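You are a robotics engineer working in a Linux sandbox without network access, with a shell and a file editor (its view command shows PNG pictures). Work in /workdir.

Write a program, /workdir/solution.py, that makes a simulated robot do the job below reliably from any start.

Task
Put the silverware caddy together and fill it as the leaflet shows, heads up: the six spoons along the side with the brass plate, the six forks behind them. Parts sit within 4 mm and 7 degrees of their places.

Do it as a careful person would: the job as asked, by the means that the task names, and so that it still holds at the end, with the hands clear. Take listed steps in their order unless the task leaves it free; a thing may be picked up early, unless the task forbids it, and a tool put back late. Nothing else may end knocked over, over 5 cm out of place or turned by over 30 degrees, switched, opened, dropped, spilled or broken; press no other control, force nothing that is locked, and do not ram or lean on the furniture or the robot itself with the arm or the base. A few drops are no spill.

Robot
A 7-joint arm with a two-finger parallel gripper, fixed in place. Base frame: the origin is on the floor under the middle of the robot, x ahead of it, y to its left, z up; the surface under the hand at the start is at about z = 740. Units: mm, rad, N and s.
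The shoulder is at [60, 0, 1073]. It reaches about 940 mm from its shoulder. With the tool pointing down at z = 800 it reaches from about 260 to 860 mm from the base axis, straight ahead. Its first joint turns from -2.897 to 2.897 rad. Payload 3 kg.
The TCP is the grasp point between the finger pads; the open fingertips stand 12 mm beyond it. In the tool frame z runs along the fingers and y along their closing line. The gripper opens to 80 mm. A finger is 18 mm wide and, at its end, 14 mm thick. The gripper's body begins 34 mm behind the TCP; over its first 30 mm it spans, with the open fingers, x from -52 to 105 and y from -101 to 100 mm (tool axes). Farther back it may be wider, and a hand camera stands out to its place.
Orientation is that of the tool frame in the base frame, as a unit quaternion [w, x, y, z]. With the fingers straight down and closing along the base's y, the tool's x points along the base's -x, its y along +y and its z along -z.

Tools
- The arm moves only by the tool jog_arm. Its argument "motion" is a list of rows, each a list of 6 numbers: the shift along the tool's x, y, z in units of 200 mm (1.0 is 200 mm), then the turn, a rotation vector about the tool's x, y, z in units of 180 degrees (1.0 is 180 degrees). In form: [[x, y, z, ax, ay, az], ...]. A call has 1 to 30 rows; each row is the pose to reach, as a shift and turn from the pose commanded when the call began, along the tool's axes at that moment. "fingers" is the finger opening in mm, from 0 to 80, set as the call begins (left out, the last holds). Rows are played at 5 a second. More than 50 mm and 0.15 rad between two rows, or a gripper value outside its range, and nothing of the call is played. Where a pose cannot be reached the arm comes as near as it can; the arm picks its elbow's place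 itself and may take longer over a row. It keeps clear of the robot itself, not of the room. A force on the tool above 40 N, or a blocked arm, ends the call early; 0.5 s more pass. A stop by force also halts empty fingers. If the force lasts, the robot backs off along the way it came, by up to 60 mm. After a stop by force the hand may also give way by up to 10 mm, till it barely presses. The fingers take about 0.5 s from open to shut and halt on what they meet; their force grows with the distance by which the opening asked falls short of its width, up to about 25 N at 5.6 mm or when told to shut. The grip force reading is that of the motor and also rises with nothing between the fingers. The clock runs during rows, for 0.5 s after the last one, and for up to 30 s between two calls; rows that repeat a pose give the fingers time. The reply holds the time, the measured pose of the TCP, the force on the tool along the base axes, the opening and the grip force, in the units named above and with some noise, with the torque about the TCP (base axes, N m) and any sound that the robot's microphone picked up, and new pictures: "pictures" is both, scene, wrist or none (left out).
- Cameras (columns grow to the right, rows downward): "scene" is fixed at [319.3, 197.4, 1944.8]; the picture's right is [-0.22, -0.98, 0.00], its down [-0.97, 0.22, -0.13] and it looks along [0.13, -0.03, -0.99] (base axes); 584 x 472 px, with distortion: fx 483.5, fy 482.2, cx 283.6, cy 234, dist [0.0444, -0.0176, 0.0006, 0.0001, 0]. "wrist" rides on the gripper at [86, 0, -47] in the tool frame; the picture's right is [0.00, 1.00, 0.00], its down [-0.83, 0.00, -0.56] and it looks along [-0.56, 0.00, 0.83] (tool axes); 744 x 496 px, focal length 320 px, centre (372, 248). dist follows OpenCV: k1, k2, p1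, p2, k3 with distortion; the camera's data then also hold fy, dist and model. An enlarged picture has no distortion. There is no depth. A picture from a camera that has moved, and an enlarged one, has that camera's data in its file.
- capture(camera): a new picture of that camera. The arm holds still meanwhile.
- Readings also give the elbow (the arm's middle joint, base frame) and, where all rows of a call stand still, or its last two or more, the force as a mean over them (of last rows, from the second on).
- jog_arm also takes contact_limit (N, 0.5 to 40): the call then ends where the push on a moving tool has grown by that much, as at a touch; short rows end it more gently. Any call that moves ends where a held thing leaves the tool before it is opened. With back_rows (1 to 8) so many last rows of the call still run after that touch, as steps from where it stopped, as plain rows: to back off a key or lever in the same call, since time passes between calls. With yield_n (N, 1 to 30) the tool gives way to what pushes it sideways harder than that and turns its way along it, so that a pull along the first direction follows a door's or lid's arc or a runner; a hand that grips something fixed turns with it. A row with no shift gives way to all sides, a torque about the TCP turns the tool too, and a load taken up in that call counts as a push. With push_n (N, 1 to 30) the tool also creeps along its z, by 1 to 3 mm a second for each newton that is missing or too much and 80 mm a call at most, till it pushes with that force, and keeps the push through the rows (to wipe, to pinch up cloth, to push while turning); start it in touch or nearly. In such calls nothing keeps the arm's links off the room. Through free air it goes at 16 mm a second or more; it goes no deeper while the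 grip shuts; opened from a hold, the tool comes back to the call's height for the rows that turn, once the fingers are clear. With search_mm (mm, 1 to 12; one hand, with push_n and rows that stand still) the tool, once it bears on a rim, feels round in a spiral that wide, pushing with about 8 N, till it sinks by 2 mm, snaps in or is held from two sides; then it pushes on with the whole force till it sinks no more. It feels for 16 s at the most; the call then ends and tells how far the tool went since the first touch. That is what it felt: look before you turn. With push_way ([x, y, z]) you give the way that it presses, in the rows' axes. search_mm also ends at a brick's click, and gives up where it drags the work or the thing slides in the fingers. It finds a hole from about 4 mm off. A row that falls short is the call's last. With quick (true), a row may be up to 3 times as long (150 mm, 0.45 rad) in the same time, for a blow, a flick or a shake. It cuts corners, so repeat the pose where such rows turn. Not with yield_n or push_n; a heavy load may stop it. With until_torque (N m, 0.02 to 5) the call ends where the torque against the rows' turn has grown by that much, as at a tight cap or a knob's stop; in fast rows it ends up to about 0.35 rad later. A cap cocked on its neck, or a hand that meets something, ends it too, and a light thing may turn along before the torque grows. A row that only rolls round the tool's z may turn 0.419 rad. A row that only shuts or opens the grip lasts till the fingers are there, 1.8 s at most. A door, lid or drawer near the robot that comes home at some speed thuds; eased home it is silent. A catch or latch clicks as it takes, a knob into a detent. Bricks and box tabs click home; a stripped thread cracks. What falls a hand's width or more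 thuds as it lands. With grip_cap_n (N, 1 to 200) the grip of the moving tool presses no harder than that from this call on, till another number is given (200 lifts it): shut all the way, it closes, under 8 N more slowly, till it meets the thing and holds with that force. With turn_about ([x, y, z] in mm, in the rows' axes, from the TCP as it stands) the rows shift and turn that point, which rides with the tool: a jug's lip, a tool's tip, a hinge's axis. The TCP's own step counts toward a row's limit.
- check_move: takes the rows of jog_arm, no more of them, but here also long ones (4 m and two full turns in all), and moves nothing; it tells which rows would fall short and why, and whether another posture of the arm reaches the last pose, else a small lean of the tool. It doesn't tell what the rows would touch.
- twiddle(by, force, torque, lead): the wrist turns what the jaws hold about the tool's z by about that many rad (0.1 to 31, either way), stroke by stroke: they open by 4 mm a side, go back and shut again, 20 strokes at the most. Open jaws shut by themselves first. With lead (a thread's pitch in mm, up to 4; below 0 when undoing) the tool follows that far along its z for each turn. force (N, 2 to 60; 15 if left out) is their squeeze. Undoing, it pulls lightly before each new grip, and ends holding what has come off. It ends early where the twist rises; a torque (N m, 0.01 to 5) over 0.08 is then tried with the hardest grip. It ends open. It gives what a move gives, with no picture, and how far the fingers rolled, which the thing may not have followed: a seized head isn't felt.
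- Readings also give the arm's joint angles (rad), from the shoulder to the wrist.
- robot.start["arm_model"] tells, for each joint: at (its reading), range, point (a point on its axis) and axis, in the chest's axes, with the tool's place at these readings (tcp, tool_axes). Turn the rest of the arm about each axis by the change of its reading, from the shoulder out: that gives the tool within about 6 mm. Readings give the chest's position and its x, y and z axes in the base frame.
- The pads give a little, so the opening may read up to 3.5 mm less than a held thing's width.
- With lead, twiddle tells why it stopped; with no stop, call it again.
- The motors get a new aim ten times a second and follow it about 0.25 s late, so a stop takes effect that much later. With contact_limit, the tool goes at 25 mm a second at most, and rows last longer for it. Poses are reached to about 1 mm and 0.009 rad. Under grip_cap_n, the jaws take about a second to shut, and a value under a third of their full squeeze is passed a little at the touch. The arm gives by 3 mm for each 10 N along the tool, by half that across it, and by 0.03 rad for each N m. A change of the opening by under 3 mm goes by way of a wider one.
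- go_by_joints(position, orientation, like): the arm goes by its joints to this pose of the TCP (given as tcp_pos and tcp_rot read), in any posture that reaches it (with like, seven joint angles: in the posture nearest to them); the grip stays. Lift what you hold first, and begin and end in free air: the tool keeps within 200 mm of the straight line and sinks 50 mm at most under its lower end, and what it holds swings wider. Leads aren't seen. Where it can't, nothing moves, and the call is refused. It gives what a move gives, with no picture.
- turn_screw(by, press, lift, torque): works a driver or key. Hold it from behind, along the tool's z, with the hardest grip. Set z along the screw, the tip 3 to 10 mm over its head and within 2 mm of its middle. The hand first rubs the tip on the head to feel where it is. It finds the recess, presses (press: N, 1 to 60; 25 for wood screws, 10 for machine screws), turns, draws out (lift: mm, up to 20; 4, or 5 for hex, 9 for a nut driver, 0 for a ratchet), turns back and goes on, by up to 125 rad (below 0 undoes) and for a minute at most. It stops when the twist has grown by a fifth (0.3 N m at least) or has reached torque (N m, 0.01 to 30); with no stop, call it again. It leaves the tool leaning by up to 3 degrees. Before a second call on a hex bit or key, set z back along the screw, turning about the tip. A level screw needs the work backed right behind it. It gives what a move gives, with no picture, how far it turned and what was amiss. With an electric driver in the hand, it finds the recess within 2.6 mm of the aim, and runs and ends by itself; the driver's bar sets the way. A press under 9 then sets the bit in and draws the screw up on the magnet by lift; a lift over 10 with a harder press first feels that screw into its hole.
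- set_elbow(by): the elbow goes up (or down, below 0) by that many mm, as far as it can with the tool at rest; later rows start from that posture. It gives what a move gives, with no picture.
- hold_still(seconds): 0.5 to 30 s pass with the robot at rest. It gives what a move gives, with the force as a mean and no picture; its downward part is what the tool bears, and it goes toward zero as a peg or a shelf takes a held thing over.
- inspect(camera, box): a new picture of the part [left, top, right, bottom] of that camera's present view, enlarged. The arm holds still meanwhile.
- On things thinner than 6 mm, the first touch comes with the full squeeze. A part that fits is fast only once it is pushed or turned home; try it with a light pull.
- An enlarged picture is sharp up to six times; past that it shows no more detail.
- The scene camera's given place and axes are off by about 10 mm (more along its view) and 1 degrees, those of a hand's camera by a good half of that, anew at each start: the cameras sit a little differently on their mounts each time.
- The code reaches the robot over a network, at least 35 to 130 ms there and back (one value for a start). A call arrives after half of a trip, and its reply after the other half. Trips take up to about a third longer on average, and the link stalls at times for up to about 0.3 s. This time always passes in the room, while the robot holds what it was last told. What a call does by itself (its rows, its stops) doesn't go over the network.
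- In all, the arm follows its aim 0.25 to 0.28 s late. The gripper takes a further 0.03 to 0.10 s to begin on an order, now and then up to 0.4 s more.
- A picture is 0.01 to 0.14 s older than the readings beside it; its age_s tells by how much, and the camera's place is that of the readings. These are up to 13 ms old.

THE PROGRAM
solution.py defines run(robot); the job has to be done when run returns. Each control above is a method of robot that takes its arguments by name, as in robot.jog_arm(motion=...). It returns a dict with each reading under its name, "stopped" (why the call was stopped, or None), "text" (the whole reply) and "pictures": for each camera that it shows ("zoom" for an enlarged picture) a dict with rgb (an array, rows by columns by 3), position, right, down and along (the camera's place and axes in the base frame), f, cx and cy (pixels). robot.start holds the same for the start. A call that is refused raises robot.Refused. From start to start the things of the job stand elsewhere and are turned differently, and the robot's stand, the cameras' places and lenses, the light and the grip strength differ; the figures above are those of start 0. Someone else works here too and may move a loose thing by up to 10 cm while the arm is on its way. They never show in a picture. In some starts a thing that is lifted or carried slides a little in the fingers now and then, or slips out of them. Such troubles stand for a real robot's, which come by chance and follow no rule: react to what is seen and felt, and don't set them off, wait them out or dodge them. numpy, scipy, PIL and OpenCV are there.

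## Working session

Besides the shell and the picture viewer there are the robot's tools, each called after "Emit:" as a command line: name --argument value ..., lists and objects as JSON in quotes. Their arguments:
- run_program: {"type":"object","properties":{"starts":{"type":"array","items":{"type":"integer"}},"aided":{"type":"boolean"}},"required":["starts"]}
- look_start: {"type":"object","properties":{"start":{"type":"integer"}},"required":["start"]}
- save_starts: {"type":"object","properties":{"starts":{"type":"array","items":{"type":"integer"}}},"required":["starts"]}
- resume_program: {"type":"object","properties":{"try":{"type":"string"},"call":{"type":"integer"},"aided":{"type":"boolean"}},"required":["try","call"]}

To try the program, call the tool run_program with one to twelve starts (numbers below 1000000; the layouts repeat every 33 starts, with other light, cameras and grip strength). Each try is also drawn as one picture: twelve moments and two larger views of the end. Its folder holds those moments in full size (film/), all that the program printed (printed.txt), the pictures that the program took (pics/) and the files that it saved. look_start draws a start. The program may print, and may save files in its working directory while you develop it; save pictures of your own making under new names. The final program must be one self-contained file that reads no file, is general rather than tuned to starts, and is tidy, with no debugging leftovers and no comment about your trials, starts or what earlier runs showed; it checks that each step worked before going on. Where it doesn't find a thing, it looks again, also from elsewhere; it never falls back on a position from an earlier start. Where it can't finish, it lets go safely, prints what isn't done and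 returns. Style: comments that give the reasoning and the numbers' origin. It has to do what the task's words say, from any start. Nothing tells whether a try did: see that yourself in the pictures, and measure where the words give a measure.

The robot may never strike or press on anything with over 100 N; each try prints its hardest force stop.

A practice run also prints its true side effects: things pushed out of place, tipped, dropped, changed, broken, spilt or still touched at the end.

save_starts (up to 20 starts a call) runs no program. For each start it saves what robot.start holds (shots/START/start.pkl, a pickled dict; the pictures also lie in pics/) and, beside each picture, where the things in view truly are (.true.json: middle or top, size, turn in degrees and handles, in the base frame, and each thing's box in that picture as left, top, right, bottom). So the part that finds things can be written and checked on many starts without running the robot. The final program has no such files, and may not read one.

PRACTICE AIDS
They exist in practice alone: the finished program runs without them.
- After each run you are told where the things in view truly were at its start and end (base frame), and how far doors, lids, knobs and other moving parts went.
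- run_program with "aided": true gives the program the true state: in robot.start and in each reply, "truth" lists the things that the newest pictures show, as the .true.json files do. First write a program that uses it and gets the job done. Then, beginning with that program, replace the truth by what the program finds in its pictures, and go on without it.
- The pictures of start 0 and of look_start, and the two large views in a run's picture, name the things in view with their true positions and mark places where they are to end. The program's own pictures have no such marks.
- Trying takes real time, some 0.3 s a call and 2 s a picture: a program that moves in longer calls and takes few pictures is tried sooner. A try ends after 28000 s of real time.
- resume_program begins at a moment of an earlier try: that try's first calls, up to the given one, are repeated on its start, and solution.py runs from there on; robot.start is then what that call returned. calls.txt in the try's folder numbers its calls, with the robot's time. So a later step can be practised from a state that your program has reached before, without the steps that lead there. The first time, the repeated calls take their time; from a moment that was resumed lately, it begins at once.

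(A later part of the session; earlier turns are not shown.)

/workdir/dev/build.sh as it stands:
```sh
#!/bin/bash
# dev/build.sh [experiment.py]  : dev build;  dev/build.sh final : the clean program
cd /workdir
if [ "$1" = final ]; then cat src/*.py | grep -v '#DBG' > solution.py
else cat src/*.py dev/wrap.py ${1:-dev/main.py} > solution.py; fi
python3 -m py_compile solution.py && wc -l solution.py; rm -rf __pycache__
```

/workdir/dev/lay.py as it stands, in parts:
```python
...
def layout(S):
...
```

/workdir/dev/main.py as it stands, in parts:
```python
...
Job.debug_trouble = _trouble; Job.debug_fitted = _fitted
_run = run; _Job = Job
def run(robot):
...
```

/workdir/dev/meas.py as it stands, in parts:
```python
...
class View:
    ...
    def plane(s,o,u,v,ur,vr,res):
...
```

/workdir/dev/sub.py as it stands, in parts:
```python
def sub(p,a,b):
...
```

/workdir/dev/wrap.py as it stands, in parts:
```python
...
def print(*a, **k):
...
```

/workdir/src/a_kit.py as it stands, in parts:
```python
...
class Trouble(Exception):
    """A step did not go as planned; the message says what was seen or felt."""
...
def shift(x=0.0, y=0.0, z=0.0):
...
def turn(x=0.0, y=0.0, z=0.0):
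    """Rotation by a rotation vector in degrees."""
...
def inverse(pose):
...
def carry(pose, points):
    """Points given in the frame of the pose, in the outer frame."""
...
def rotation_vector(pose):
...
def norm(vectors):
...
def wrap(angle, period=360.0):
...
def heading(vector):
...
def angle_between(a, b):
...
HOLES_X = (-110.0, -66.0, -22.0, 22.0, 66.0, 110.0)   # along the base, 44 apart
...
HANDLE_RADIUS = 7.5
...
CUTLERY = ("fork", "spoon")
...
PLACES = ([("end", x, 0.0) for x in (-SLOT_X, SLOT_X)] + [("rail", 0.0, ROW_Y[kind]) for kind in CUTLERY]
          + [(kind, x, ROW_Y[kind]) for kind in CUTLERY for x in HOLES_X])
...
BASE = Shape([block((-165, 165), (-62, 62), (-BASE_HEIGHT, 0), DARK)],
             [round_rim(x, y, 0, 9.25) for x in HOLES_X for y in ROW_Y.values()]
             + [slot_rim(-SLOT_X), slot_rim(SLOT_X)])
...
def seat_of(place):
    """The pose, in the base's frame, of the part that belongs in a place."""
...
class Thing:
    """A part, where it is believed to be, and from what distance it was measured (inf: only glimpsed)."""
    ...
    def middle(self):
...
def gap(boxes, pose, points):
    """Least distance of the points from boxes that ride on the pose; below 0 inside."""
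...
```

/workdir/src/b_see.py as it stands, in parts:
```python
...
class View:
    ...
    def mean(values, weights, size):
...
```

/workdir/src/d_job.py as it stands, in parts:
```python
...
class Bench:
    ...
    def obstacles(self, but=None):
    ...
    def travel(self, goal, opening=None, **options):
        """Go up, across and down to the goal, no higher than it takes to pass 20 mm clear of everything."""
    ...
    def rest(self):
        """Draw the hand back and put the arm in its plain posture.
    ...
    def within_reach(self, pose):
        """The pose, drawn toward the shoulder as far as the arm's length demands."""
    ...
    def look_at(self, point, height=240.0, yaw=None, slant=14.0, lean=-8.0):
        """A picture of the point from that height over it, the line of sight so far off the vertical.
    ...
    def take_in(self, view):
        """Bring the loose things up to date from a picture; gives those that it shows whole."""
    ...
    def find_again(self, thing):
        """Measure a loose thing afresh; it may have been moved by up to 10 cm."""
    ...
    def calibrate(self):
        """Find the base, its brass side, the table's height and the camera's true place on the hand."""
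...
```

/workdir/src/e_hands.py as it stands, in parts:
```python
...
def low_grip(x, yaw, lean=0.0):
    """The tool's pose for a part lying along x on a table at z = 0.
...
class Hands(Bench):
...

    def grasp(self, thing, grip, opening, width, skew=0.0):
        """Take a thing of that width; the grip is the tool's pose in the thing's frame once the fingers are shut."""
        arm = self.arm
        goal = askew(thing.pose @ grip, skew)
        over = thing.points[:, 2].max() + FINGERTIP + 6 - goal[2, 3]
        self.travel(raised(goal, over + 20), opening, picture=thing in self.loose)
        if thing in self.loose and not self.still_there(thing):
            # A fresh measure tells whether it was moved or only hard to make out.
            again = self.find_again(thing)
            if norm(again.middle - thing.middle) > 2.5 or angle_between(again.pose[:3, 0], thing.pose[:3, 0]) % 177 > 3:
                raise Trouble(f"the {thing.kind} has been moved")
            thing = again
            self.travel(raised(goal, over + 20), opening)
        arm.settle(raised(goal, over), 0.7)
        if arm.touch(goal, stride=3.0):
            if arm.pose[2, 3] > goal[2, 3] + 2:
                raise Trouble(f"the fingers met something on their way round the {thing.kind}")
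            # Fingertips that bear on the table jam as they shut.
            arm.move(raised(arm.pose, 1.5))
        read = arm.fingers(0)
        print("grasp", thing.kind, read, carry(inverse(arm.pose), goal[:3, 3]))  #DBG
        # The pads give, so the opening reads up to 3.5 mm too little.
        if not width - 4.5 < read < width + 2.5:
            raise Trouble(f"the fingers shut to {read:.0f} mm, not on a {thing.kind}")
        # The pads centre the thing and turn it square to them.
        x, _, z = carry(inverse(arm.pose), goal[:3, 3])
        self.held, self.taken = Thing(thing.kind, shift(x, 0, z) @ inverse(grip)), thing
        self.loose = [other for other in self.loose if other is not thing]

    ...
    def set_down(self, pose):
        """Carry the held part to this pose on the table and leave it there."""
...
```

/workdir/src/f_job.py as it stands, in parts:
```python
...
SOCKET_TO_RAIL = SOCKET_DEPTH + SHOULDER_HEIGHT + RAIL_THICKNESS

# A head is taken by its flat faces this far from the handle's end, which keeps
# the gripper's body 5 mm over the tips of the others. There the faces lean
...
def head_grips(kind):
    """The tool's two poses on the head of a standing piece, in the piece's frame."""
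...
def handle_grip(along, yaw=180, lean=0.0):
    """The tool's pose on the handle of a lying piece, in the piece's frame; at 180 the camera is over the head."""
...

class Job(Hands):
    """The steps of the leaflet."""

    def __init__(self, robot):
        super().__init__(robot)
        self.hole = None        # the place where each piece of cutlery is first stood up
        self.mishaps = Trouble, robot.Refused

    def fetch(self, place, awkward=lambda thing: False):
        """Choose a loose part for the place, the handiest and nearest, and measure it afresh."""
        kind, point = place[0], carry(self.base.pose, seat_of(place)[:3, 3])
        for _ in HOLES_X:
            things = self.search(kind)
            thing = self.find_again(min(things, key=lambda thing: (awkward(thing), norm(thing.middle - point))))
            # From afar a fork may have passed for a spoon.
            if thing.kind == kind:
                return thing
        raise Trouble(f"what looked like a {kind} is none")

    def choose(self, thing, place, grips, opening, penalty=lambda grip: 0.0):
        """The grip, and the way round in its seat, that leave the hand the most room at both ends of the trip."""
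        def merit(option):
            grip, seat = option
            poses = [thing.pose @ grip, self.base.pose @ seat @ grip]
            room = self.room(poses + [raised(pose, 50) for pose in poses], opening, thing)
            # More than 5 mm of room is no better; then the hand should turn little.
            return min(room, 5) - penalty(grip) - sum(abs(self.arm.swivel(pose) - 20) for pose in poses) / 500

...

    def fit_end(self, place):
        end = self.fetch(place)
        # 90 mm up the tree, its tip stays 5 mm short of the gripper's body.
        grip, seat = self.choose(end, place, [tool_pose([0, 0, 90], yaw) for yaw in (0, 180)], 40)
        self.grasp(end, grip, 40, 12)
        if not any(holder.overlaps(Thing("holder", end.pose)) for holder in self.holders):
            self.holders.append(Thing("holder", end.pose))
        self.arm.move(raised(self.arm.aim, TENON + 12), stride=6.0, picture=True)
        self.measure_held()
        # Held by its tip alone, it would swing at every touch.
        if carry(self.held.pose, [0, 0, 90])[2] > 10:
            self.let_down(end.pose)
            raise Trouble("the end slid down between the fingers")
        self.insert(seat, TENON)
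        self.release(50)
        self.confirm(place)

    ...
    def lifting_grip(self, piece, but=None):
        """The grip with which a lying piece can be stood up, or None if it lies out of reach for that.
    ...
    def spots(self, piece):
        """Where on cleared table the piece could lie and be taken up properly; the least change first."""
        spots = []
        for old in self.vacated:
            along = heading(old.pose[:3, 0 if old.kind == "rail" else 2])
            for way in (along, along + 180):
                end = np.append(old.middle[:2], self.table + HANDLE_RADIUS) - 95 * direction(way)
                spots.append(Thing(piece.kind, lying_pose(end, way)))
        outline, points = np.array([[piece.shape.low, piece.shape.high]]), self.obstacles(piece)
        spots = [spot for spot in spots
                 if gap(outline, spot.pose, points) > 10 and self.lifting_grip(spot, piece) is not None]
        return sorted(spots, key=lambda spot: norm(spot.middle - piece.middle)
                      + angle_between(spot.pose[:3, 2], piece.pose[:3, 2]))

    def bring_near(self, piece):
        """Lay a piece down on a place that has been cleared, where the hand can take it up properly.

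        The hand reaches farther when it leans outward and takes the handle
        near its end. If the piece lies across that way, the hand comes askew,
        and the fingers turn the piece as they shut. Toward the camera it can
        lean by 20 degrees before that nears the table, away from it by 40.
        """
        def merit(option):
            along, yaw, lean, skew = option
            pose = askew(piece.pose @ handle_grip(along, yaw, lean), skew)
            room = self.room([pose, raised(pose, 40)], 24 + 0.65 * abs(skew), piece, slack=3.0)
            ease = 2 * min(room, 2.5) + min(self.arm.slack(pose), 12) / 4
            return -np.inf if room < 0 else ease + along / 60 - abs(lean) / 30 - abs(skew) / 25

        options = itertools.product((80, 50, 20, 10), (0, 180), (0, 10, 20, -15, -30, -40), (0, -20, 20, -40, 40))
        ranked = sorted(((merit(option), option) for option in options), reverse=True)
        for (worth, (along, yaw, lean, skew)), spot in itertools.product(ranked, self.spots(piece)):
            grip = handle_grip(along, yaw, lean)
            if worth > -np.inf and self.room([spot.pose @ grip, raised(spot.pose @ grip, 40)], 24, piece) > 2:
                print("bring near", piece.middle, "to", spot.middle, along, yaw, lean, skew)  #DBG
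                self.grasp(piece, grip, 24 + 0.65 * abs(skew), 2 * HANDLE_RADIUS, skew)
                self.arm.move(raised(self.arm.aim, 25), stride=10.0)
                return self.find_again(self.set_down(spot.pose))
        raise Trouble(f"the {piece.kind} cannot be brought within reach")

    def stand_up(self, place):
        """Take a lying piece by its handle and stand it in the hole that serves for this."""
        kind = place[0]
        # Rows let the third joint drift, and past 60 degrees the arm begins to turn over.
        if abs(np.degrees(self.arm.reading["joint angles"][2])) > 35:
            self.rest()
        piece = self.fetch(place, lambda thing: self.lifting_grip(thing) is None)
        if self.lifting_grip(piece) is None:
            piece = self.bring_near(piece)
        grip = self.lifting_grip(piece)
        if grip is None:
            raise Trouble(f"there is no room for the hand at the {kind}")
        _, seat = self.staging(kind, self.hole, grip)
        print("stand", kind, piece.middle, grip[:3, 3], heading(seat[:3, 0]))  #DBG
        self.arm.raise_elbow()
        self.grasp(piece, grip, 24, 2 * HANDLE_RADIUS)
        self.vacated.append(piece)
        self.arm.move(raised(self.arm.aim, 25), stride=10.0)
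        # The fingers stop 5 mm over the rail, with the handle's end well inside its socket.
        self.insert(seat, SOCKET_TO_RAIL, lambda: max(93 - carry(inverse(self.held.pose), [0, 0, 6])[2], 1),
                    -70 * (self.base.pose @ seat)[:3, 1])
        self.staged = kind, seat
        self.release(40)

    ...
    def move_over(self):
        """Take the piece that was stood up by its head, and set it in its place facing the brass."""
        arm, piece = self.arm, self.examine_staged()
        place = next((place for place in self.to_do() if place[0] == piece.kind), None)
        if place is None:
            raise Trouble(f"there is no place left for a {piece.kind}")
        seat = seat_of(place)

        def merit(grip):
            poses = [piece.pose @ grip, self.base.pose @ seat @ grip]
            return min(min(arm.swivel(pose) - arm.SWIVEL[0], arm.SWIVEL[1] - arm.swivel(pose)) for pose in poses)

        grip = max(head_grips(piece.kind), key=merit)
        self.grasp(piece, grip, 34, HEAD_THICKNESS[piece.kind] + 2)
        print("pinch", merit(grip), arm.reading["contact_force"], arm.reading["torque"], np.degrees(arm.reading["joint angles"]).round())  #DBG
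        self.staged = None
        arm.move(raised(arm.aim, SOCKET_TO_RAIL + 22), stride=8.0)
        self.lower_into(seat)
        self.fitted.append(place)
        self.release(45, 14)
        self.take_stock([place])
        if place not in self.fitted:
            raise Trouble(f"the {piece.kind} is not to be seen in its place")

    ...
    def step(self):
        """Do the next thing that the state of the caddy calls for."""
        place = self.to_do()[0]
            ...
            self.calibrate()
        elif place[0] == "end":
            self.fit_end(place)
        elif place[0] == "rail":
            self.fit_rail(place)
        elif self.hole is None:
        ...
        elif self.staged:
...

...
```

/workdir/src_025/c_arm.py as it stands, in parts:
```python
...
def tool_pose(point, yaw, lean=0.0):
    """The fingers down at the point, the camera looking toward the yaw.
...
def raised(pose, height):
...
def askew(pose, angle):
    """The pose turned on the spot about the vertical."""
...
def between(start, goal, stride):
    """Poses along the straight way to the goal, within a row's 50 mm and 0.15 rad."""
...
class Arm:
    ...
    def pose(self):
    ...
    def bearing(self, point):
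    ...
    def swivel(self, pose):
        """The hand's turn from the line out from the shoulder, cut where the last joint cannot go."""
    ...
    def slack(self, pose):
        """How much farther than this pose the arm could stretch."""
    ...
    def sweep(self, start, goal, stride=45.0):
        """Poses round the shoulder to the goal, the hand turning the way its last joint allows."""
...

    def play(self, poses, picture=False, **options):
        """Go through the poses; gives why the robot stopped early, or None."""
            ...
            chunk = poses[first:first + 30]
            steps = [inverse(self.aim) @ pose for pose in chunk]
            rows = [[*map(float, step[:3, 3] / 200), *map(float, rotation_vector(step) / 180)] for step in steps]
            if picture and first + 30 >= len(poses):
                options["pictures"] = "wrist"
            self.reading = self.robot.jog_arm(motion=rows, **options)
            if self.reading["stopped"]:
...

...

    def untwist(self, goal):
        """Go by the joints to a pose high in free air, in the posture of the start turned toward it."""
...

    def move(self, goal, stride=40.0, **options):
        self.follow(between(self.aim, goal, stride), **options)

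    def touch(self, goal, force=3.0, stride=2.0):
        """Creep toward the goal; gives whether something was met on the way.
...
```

```bash
cd /workdir; python3 - <<'EOF'
s=open('dev/main.py').read(); i=s.index('_run = run'); 
open('dev/wrap.py','a').write(s[:i]); open('dev/main.py','w').write(s[i:])
EOF
cat > /tmp/e4.py <<'EOF'
exec(open('/workdir/dev/sub.py').read())
sub('c_arm.py','''            steps = [inverse(self.aim) @ pose for pose in chunk]
            rows = [[*map(float, step[:3, 3] / 200), *map(float, rotation_vector(step) / 180)] for step in steps]
''','')
sub('c_arm.py','jog_arm(motion=rows, **options)','jog_arm(motion=self.rows(chunk), **options)')
sub('c_arm.py','''    def play(self, poses''','''    def rows(self, poses):
        steps = [inverse(self.aim) @ pose for pose in poses]
        return [[*map(float, step[:3, 3] / 200), *map(float, rotation_vector(step) / 180)] for step in steps]

    def can_pass(self, goals):
        """Whether, by the robot's own check, the arm can go on through these poses; long rows will do for that."""
        legs = [self.sweep(start, goal)[::-4][::-1] for start, goal in zip([self.aim] + goals, goals)]
        reply = self.robot.check_move(motion=self.rows(sum(legs, [])[:30]))
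        if "fall short" in reply["text"]: print("check", reply["text"])  #DBG
        return "fall short" not in reply["text"]

    def play(self, poses''')
between('c_arm.py','    def untwist','    def move(','''    def twisted(self):
        """Rows let the third joint drift by some 30 degrees with each part, and past 60 the arm turns over."""
        return abs(np.degrees(self.reading["joint angles"][2])) > 30

    def untwist(self, goal):
        """Go by the joints to a pose high in free air, with the elbow up and the whole arm in one plane."""
        like = np.radians([self.bearing(goal[:3, 3]), -25, 0, 135, 0, 70, 0])
        x, y, z, w = Rotation.from_matrix(goal[:3, :3]).as_quat().tolist()
        self.reading = self.robot.go_by_joints(position=goal[:3, 3].tolist(), orientation=[w, x, y, z],
                                               like=like.tolist())
        self.aim = self.pose

''')
sub('e_hands.py','''    def grasp(self, thing''','''    def can_visit(self, *poses):
        """Whether the arm's joints let the hand come down to each of these poses in turn, and rise again."""
        overs = [self.within_reach(raised(pose, 100)) for pose in poses]
        return self.arm.can_pass([goal for over, pose in zip(overs, poses) for goal in (over, pose, over)])

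    def first_in_reach(self, options, poses_of):
        """The first option whose poses the arm can visit; if the check passes none of the first 30, the very first."""
        options = list(itertools.islice(options, 30))
        return next((option for option in options if self.can_visit(*poses_of(option))), options[0] if options else None)

    def grasp(self, thing''')
between('f_job.py','    def fetch','            things = self.search','''    def fetch(self, place, awkward=lambda thing: False):
        """Choose a loose part for the place, the handiest and nearest, and measure it afresh."""
        kind, point = place[0], carry(self.base.pose, seat_of(place)[:3, 3])
        if self.arm.twisted():
            self.rest()
        for _ in HOLES_X:
''')
between('f_job.py','''        def merit(option):
            grip, seat = option''','    def fit_end','''        def poses_of(option):
            grip, seat = option
            return [thing.pose @ grip, self.base.pose @ seat @ grip]

        def merit(option):
            poses = poses_of(option)
            room = self.room(poses + [raised(pose, 50) for pose in poses], opening, thing)
            # More than 5 mm of room is no better; then the hand should turn little.
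            return min(room, 5) - penalty(option[0]) - sum(abs(self.arm.swivel(pose) - 20) for pose in poses) / 500

        options = itertools.product(grips, [seat_of(place) @ turn(z=way) for way in (0, 180)])
        best = self.first_in_reach(ranked(options, merit, -3), poses_of)
        if best is None:
            raise Trouble(f"there is no room for the hand at the {thing.kind}")
        print("choose", merit(best), best[0][:3, 3], *map(self.arm.swivel, poses_of(best)))  #DBG
        return best

''')
sub('f_job.py','''class Job(Hands):''','''def topmost(place):
    """The highest pose that the tool takes over a place, in the base's frame."""
    kind = place[0]
    if kind in CUTLERY:
        return raised(seat_of(place) @ head_grips(kind)[0], SOCKET_TO_RAIL + 22)
    return raised(seat_of(place) @ (END_GRIPS[0] if kind == "end" else low_grip(0, 0)), 50)


def pulled(x, pull, spread):
    """How a slab moves that is pulled along y at this x, if it bears on the table that far from its middle."""
    return shift(y=pull * spread ** 2 / (spread ** 2 + x ** 2)) @ turn(z=np.degrees(pull * x / (spread ** 2 + x ** 2)))


def ranked(options, merit, least=-np.inf):
    """The options with more than the least merit, the best first."""
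    scored = sorted(((merit(option), option) for option in options), key=lambda pair: -pair[0])
    return [option for worth, option in scored if worth > least]


class Job(Hands):''')
sub('f_job.py','''# A head is taken''','''# 90 mm up the tree, an end's tip stays 5 mm short of the gripper's body.
END_GRIPS = [tool_pose([0, 0, 90], yaw) for yaw in (0, 180)]

# A head is taken''')
sub('f_job.py','''        # 90 mm up the tree, its tip stays 5 mm short of the gripper's body.
        grip, seat = self.choose(end, place, [tool_pose([0, 0, 90], yaw) for yaw in (0, 180)], 40)
''','''        grip, seat = self.choose(end, place, END_GRIPS, 40)
''')
sub('f_job.py','''        self.hole = None  ''','''        self.origin = None      # the base's pose as it was first found
        self.hole = None  ''')
sub('f_job.py','''    def fetch(self''','''    def plan_pull(self):
        """Where along the base to pull, and how far along its y, if some place on it is beyond the arm's reach."""
        arm, base = self.arm, self.base
        farthest = min(PLACES, key=lambda place: arm.slack(base.pose @ topmost(place)))
        lacking = 12 - arm.slack(base.pose @ topmost(farthest))
        print("lacking", lacking, farthest)  #DBG
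        if lacking < 0:
            return None
        inward = np.sign(carry(inverse(base.pose), arm.shoulder)[1])
        for side in (-1, 1):
            self.take_in(self.look_at(carry(base.pose, [side * 130, inward * 100, 0]), 340.0))
        ends = [self.find_again(thing) for thing in list(self.loose) if thing.kind == "end"]
        points = np.vstack([self.obstacles(base)] + [Thing("holder", end.pose).points for end in ends])

        def harmless(x, pull):
            # It bears somewhere between evenly and on its corners alone.
            poses = [base.pose @ pulled(x, pull, spread) for spread in (95, 175)]
            return all(gap(np.array([[BASE.low, BASE.high]]), pose, points) > 6
                       and norm((pose - self.origin)[:3, 3]) < 45
                       and abs(wrap(heading(pose[:3, 0]) - heading(self.origin[:3, 0]))) < 25 for pose in poses)

        options = itertools.product(np.arange(min(lacking + 4, 25), 3, -4), np.sign(farthest[1]) * np.array([90, 45, 0]))
        return next(((x, inward * pull) for pull, x in options
                     if harmless(x, inward * pull) and self.hook(x, inward) is not None), None)

    def hook(self, x, inward):
        """The tool's pose with the fingertips down behind the base, or None if the arm is too short for that.

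        Past 30 degrees of lean the gripper's body would rest on the base.
        """
        point = carry(self.base.pose, [x, -inward * (BASE.high[1] + 24), 2])
        poses = [tool_pose(point, self.arm.bearing(point), lean) for lean in range(0, 31, 5)]
        return next((pose for pose in poses if self.room([pose, raised(pose, 30)], 3, slack=5.0) > 2), None)

    def draw_near(self):
        """Slide the base in until all of it is in reach, but by under 5 cm and 30 degrees; it takes some 15 N."""
        if self.origin is None:
            self.origin = self.base.pose
        while plan := self.plan_pull():
            x, pull = plan
            hook, way = self.hook(x, np.sign(pull)), np.sign(pull) * self.base.pose[:3, 1]
            self.travel(raised(hook, 30), opening=3)
            if self.arm.touch(hook, stride=3.0) or not self.arm.touch(shift(*22 * way) @ hook):
                raise Trouble("the base was not felt where it was seen")
            print("pull", x, pull, carry(inverse(self.base.pose), self.arm.pose[:3, 3]))  #DBG
            self.base = None
            self.arm.move(shift(*abs(pull) * way) @ self.arm.aim, stride=2.0)
            print("pulled", self.arm.reading["contact_force"], self.arm.pose[:3, 3] - self.arm.aim[:3, 3])  #DBG
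            self.arm.move(shift(*-6 * way) @ self.arm.aim)
            self.arm.move(self.within_reach(raised(self.arm.aim, 150)))
            self.calibrate()

    def fetch(self''')
sub('f_job.py','''        elif place[0] == "end":
''','''        elif place[0] == "end":
            if not self.fitted:
                self.draw_near()
''')
between('f_job.py','''        options = itertools.product((80, 50''','    def stand_up','''        def poses_of(plan):
            (along, yaw, lean, skew), spot = plan
            grip = handle_grip(along, yaw, lean)
            return [askew(piece.pose @ grip, skew), spot.pose @ grip]

        def plans(options, spots):
            for option in options:
                grip = handle_grip(*option[:3])
                yield from itertools.islice(((option, spot) for spot in spots if self.room(
                    [spot.pose @ grip, raised(spot.pose @ grip, 40)], 24, piece) > 2), 1)

        options = itertools.product((80, 50, 20, 10), (0, 180), (0, 10, 20, -15, -30, -40), (0, -20, 20, -40, 40))
        plan = self.first_in_reach(plans(ranked(options, merit), self.spots(piece)), poses_of)
        if plan is None:
            raise Trouble(f"the {piece.kind} cannot be brought within reach")
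        (along, yaw, lean, skew), spot = plan
        print("bring near", piece.middle, "to", spot.middle, along, yaw, lean, skew)  #DBG
        self.grasp(piece, handle_grip(along, yaw, lean), 24 + 0.65 * abs(skew), 2 * HANDLE_RADIUS, skew)
        self.arm.move(raised(self.arm.aim, 25), stride=10.0)
        return self.find_again(self.set_down(spot.pose))

''')
between('f_job.py','''        # Rows let the third joint drift''','''        if grip is None:
            raise Trouble(f"there is no room for the hand at the {kind}")''','''        piece = self.fetch(place, lambda thing: self.lifting_grip(thing) is None)
        grip = self.lifting_grip(piece)
        if grip is None or not self.can_visit(piece.pose @ grip):
            piece = self.bring_near(piece)
            grip = self.lifting_grip(piece)
''')
between('f_job.py','''        def merit(grip):
            poses = [piece.pose @ grip''','''        self.grasp(piece, grip, 34''','''        def poses_of(grip):
            return [piece.pose @ grip, self.base.pose @ seat @ grip]

        def merit(grip):
            return -max(abs(arm.swivel(pose) - np.mean(arm.SWIVEL)) for pose in poses_of(grip))

        grip = self.first_in_reach(ranked(head_grips(piece.kind), merit), poses_of)
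''')
sub('f_job.py','''        return sorted(spots, key=lambda spot: norm(spot.middle - piece.middle)
                      + angle_between(spot.pose[:3, 2], piece.pose[:3, 2]))''','''        # Last come those at which the last joint is near its end.
        return sorted(spots, key=lambda spot: (
            self.arm.swivel(spot.pose @ handle_grip(90)) > 205,
            norm(spot.middle - piece.middle) + angle_between(spot.pose[:3, 2], piece.pose[:3, 2])))''')
EOF
python3 /tmp/e4.py; cat > dev/t30.py <<'EOF'
__name__='x'
exec(open('/workdir/dev/lay.py').read())
for S in range(22):
    j=layout(S); a=j.arm
    if S in (11,13,20): pass
    print(S,{k:round(min(a.slack(j.base.pose@topmost(p)) for p in PLACES if p[0]==k)) for k in ('end','rail','fork','spoon')})
EOF
python3 dev/t30.py
```

```text
0 {'end': 192, 'rail': 208, 'fork': 196, 'spoon': 228}
1 {'end': 192, 'rail': 178, 'fork': 189, 'spoon': 223}
2 {'end': 52, 'rail': 41, 'fork': 53, 'spoon': 88}
3 {'end': 125, 'rail': 115, 'fork': 125, 'spoon': 160}
4 {'end': 113, 'rail': 98, 'fork': 111, 'spoon': 147}
5 {'end': 60, 'rail': 60, 'fork': 63, 'spoon': 97}
6 {'end': 114, 'rail': 143, 'fork': 122, 'spoon': 153}
7 {'end': 101, 'rail': 85, 'fork': 100, 'spoon': 135}
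8 {'end': 94, 'rail': 83, 'fork': 94, 'spoon': 129}
9 {'end': 141, 'rail': 158, 'fork': 146, 'spoon': 179}
10 {'end': 55, 'rail': 81, 'fork': 64, 'spoon': 96}
11 {'end': 189, 'rail': 209, 'fork': 174, 'spoon': 144}
12 {'end': 122, 'rail': 116, 'fork': 123, 'spoon': 157}
13 {'end': 138, 'rail': 155, 'fork': 124, 'spoon': 93}
14 {'end': 69, 'rail': 86, 'fork': 75, 'spoon': 108}
15 {'end': 152, 'rail': 146, 'fork': 152, 'spoon': 186}
16 {'end': -17, 'rail': 7, 'fork': -8, 'spoon': 25}
17 {'end': 173, 'rail': 203, 'fork': 180, 'spoon': 210}
18 {'end': 149, 'rail': 153, 'fork': 151, 'spoon': 184}
19 {'end': 211, 'rail': 221, 'fork': 213, 'spoon': 245}
20 {'end': 88, 'rail': 129, 'fork': 82, 'spoon': 53}
21 {'end': 47, 'rail': 40, 'fork': 48, 'spoon': 83}
```

```bash
cd /workdir; dev/build.sh
```

```text
1920 solution.py
```

Emit:
run_program --starts '[49,51]'

```text
start 49: the program ran to its end; ended at 510 s after 134 calls; force stops 0; side effects: none; picture: runs/032_start49/film.png
truly, at the start (base frame, mm): slate caddy base middle [630.0, 514.0, 753.0], turned -31.0 degrees; pine tree end middle [444.0, 486.0, 813.0], turned -43.0 degrees; pine tree end middle [583.0, 321.0, 813.0], turned -77.0 degrees; caddy rail middle [418.0, 605.0, 746.0], turned 45.0 degrees; caddy rail middle [735.0, 322.0, 746.0], turned 45.0 degrees; bistro fork middle [333.0, 603.0, 747.0], turned -46.0 degrees; bistro fork middle [322.0, 655.0, 747.0], turned -43.0 degrees; bistro fork middle [296.0, 689.0, 747.0], turned -45.0 degrees; bistro fork middle [243.0, 695.0, 747.0], turned -45.0 degrees; bistro fork middle [226.0, 751.0, 747.0], turned -43.0 degrees; bistro fork middle [192.0, 849.0, 747.0], turned -30.0 degrees; bistro spoon middle [737.0, 250.0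, 747.0], turned -48.0 degrees; bistro spoon middle [764.0, 209.0, 747.0], turned -43.0 degrees; bistro spoon middle [803.0, 179.0, 747.0], turned -45.0 degrees; bistro spoon middle [830.0, 135.0, 747.0], turned -46.0 degrees; bistro spoon middle [864.0, 110.0, 747.0], turned -43.0 degrees
truly, at the end (base frame, mm): slate caddy base middle [624.0, 505.0, 753.0], turned -33.0 degrees; pine tree end middle [444.0, 486.0, 813.0], turned -43.0 degrees; pine tree end middle [583.0, 321.0, 813.0], turned -77.0 degrees; caddy rail middle [418.0, 605.0, 746.0], turned 45.0 degrees; caddy rail middle [735.0, 322.0, 746.0], turned 45.0 degrees; bistro fork middle [333.0, 603.0, 747.0], turned -46.0 degrees; bistro fork middle [322.0, 655.0, 747.0], turned -43.0 degrees; bistro fork middle [296.0, 689.0, 747.0], turned -45.0 degrees; bistro fork middle [243.0, 695.0, 747.0], turned -45.0 degrees; bistro fork middle [226.0, 751.0, 747.0], turned -43.0 degrees; bistro fork middle [192.0, 849.0, 747.0], turned -30.0 degrees; bistro spoon middle [737.0, 250.0, 747.0], turned -48.0 degrees; bistro spoon middle [764.0, 209.0, 747.0], turned -43.0 degrees; bistro spoon middle [803.0, 179.0, 747.0], turned -45.0 degrees; bistro spoon middle [830.0, 135.0, 747.0], turned -46.0 degrees; bistro spoon middle [864.0, 110.0, 747.0], turned -43.0 degrees
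left: [('end', -147.0, 0.0), ('end', 147.0, 0.0), ('rail', 0.0, 34.0), ('rail', 0.0, -34.0), ('fork', -110.0, 34.0), ('fork', -66.0, 34.0), ('fork', -22.0, 34.0), ('fork', 22.0, 34.0), ('fork', 66.0, 34.0), ('fork', 110.0, 34.0), ('spoon', -110.0, -34.0), ('spoon', -66.0, -34.0), ('spoon', -22.0, -34.0), ('spoon', 22.0, -34.0), ('spoon', 66.0, -34.0), ('spoon', 110.0, -34.0)] t 509.9

start 51: the program ran to its end; ended at 1882 s after 697 calls; force stops 0; side effects: none; picture: runs/032_start51/film.png
truly, at the start (base frame, mm): slate caddy base middle [520.0, 416.0, 753.0], turned -40.0 degrees; pine tree end middle [344.0, 379.0, 813.0], turned -42.0 degrees; pine tree end middle [515.0, 239.0, 813.0], turned -53.0 degrees; caddy rail middle [364.0, 551.0, 746.0], turned 45.0 degrees; caddy rail middle [664.0, 251.0, 746.0], turned 45.0 degrees; bistro fork middle [286.0, 550.0, 747.0], turned -46.0 degrees; bistro fork middle [251.0, 584.0, 747.0], turned -43.0 degrees; bistro fork middle [225.0, 619.0, 747.0], turned -45.0 degrees; bistro fork middle [195.0, 655.0, 747.0], turned -47.0 degrees; bistro fork middle [156.0, 680.0, 747.0], turned -43.0 degrees; bistro fork middle [137.0, 774.0, 747.0], turned -42.0 degrees; bistro spoon middle [659.0, 164.0, 747.0], turned -46.0 degrees; bistro spoon middle [694.0, 138.0, 747.0], turned -43.0 degrees; bistro spoon middle [733.0, 108.0, 747.0], turned -45.0 degrees; bistro spoon middle [759.0, 64.0, 747.0], turned -46.0 degrees; bistro spoon middle [793.0, 39.0, 747.0], turned -43.0 degrees
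truly, at the end (base frame, mm): slate caddy base middle [520.0, 416.0, 753.0], turned -40.0 degrees; pine tree end middle [408.0, 511.0, 818.0], turned -130.0 degrees; pine tree end middle [632.0, 321.0, 818.0], turned -130.0 degrees; caddy rail middle [542.0, 442.0, 824.0], turned 140.0 degrees; caddy rail middle [499.0, 390.0, 824.0], turned 140.0 degrees; bistro fork middle [459.0, 514.0, 850.0], turned -41.0 degrees; bistro fork middle [492.0, 486.0, 850.0], turned -40.0 degrees; bistro fork middle [524.0, 458.0, 850.0], turned -41.0 degrees; bistro fork middle [559.0, 428.0, 850.0], turned -40.0 degrees; bistro fork middle [593.0, 400.0, 850.0], turned -41.0 degrees; bistro fork middle [627.0, 371.0, 850.0], turned -41.0 degrees; bistro spoon middle [414.0, 461.0, 847.0], turned -41.0 degrees; bistro spoon middle [523.0, 315.0, 747.0], turned 54.0 degrees; bistro spoon middle [448.0, 434.0, 847.0], turned -40.0 degrees; bistro spoon middle [482.0, 403.0, 847.0], turned -41.0 degrees; bistro spoon middle [516.0, 376.0, 847.0], turned -41.0 degrees
left: [('spoon', 66.0, -34.0), ('spoon', 110.0, -34.0)] t 1882.4
```

```bash
cd /workdir; for s in 49 51; do grep -E "lacking|pull|calib|Trouble|check|bring|Trace|Error|table" runs/032_start$s/out.txt | cut -c1-260 | head -40; echo; done
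```

```text
[6 26s] calib 0.95 0.93 [629.35 513.85 766.  ] 148.67
[9 38s] table 0.3
[10 39s] lacking 27.28 ('end', 147.0, 0.0)
[18 90s] Trouble: the end is not where it was.
[25 108s] lacking 27.28 ('end', 147.0, 0.0)
[32 145s] pull 45.0 -21.0 [45.62 75.14  2.3 ]
[33 148s] pulled [11.8, 13.5, 3.6] [1.31 2.67 3.05]
[41 176s] calib 0.94 0.91 [623.84 505.32 766.3 ] 146.51
[44 189s] table 0.0
[45 190s] lacking 13.13 ('end', 147.0, 0.0)
[51 224s] Trouble: the base was not felt where it was seen.
[58 238s] lacking 13.13 ('end', 147.0, 0.0)
[64 272s] Trouble: the base was not felt where it was seen.
[71 287s] lacking 13.13 ('end', 147.0, 0.0)
[77 322s] Trouble: the base was not felt where it was seen.
[84 337s] lacking 13.13 ('end', 147.0, 0.0)
[90 371s] Trouble: the base was not felt where it was seen.
[97 386s] lacking 13.13 ('end', 147.0, 0.0)
[105 419s] Trouble: the end is not where it was.
[112 434s] lacking 13.13 ('end', 147.0, 0.0)
[118 461s] Trouble: the base was not felt where it was seen.
[125 476s] lacking 13.13 ('end', 147.0, 0.0)
[131 502s] Trouble: the base was not felt where it was seen.

[6 25s] calib 0.88 0.78 [519.62 416.1  766.  ] 139.62
[9 37s] table 0.3
[10 38s] lacking -138.08 ('end', 147.0, 0.0)
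[327 938s] check would fall short: row 7, 8 (row 7: joint 2, 7 at its end (1 is at the shoulder); short by 1.0 mm and 0.349 rad; another posture of the arm reaches the last pose)
[328 938s] check would fall short: row 9, 10 (row 9: joint 7 at its end (1 is at the shoulder); short by 0.0 mm and 0.419 rad; another posture of the arm reaches the last pose)
[329 938s] check would fall short: row 6, 7, 10 (row 6: joint 7 at its end (1 is at the shoulder); short by 1.0 mm and 0.297 rad; another posture of the arm reaches the last pose)
[330 938s] check would fall short: row 9, 10 (row 9: joint 2, 7 at its end (1 is at the shoulder); short by 1.0 mm and 0.471 rad; another posture of the arm reaches the last pose)
[331 938s] check would fall short: row 7, 8, 11, 12 (row 7: joint 7 at its end (1 is at the shoulder); short by 1.0 mm and 0.332 rad; another posture of the arm reaches the last pose)
[332 938s] check would fall short: row 9, 10 (row 9: joint 7 at its end (1 is at the shoulder); short by 1.0 mm and 0.262 rad; another posture of the arm reaches the last pose)
[333 938s] check would fall short: row 7, 8, 11 (row 7: joint 7 at its end (1 is at the shoulder); short by 2.0 mm and 0.157 rad; another posture of the arm reaches the last pose)
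[334 938s] check would fall short: row 9, 10 (row 9: joint 7 at its end (1 is at the shoulder); short by 1.0 mm and 0.454 rad; another posture of the arm reaches the last pose)
[335 938s] check would fall short: row 6, 7, 10 (row 6: joint 7 at its end (1 is at the shoulder); short by 1.0 mm and 0.244 rad; another posture of the arm reaches the last pose)
[336 938s] check would fall short: row 9, 10, 11, 12 (row 9: joint 2, 7 at its end (1 is at the shoulder); short by 1.0 mm and 0.506 rad; another posture of the arm reaches the last pose)
[337 938s] check would fall short: row 7, 8, 11, 12 (row 7: joint 2, 7 at its end (1 is at the shoulder); short by 1.0 mm and 0.349 rad; another posture of the arm reaches the last pose)
[338 938s] bring near [694.1  138.43 747.8 ] to [661.39 165.87 747.8 ] 80 0 0 -20
[368 1040s] Trouble: the spoon does not stand in its hole.
[378 1059s] check would fall short: row 7, 8, 9 (row 7: joint 7 at its end (1 is at the shoulder); short by 0.0 mm and 0.105 rad; another posture of the arm reaches the last pose)
[379 1059s] check would fall short: row 8, 9 (row 8: joint 7 at its end (1 is at the shoulder); short by 2.0 mm and 0.454 rad; another posture of the arm reaches the last pose)
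[380 1059s] check would fall short: row 8, 9, 10, 11 (row 8: joint 7 at its end (1 is at the shoulder); short by 74.0 mm and 0.017 rad; another posture of the arm reaches the last pose)
[381 1059s] check would fall short: row 9, 10 (row 9: joint 7 at its end (1 is at the shoulder); short by 1.0 mm and 0.506 rad; another posture of the arm reaches the last pose)
[382 1059s] check would fall short: row 7, 8, 9, 10, 11 (row 7: joint 7 at its end (1 is at the shoulder); short by 0.0 mm and 0.087 rad; another posture of the arm reaches the last pose)
[383 1059s] check would fall short: row 9, 10 (row 9: joint 7 at its end (1 is at the shoulder); short by 1.0 mm and 0.297 rad; another posture of the arm reaches the last pose)
[384 1059s] check would fall short: row 10 (row 10: joint 7 at its end (1 is at the shoulder); short by 5.0 mm and 0.14 rad; another posture of the arm reaches the last pose)
[385 1059s] check would fall short: row 8, 9 (row 8: joint 7 at its end (1 is at the shoulder); short by 2.0 mm and 0.489 rad; another posture of the arm reaches the last pose)
[386 1059s] check would fall short: row 10, 11 (row 10: joint 7 at its end (1 is at the shoulder); short by 9.0 mm and 0.227 rad; another posture of the arm reaches the last pose)
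[387 1059s] check would fall short: row 9, 10, 11, 12 (row 9: joint 7 at its end (1 is at the shoulder); short by 1.0 mm and 0.541 rad; another posture of the arm reaches the last pose)
[388 1059s] check would fall short: row 8, 9, 10, 11, 12 (row 8: joint 2, 7 at its end (1 is at the shoulder); short by 1.0 mm and 0.14 rad; another posture of the arm reaches the last pose)
[389 1059s] check would fall short: row 9, 10 (row 9: joint 7 at its end (1 is at the shoulder); short by 1.0 mm and 0.436 rad; another posture of the arm reaches the last pose)
[390 1059s] check would fall short: row 9, 10 (row 9: joint 7 at its end (1 is at the shoulder); short by 1.0 mm and 0.436 rad; another posture of the arm reaches the last pose)
[391 1059s] check would fall short: row 6, 7, 8, 9 (row 6: joint 7 at its end (1 is at the shoulder); short by 1.0 mm and 0.367 rad; another posture of the arm reaches the last pose)
[392 1059s] check would fall short: row 7, 8, 11, 12 (row 7: joint 7 at its end (1 is at the shoulder); short by 1.0 mm and 0.192 rad; another posture of the arm reaches the last pose)
[393 1059s] check would fall short: row 9, 10, 11, 12 (row 9: joint 7 at its end (1 is at the shoulder); short by 2.0 mm and 0.541 rad; another posture of the arm reaches the last pose)
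[394 1059s] check would fall short: row 8, 9, 10, 11 (row 8: joint 7 at its end (1 is at the shoulder); short by 76.0 mm and 0.017 rad; another posture of the arm reaches the last pose)
[395 1059s] bring near [739.37  97.84 747.8 ] to [249.72 582.73 747.8 ] 80 0 -30 0
[445 1219s] check would fall short: row 7, 8, 9 (row 7: joint 7 at its end (1 is at the shoulder); short by 1.0 mm and 0.489 rad; another posture of the arm reaches the last pose)
[446 1219s] check would fall short: row 9, 10 (row 9: joint 7 at its end (1 is at the shoulder); short by 2.0 mm and 0.419 rad; another posture of the arm reaches the last pose)
[447 1219s] check would fall short: row 6, 7, 10, 11 (row 6: joint 7 at its end (1 is at the shoulder); short by 1.0 mm and 0.436 rad; another posture of the arm reaches the last pose)
[448 1219s] check would fall short: row 9, 10 (row 9: joint 7 at its end (1 is at the shoulder); short by 2.0 mm and 0.489 rad; another posture of the arm reaches the last pose)
[449 1219s] check would fall short: row 7, 8, 11, 12 (row 7: joint 7 at its end (1 is at the shoulder); short by 1.0 mm and 0.471 rad; another posture of the arm reaches the last pose)
[450 1219s] check would fall short: row 9, 10 (row 9: joint 7 at its end (1 is at the shoulder); short by 1.0 mm and 0.279 rad; another posture of the arm reaches the last pose)
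```

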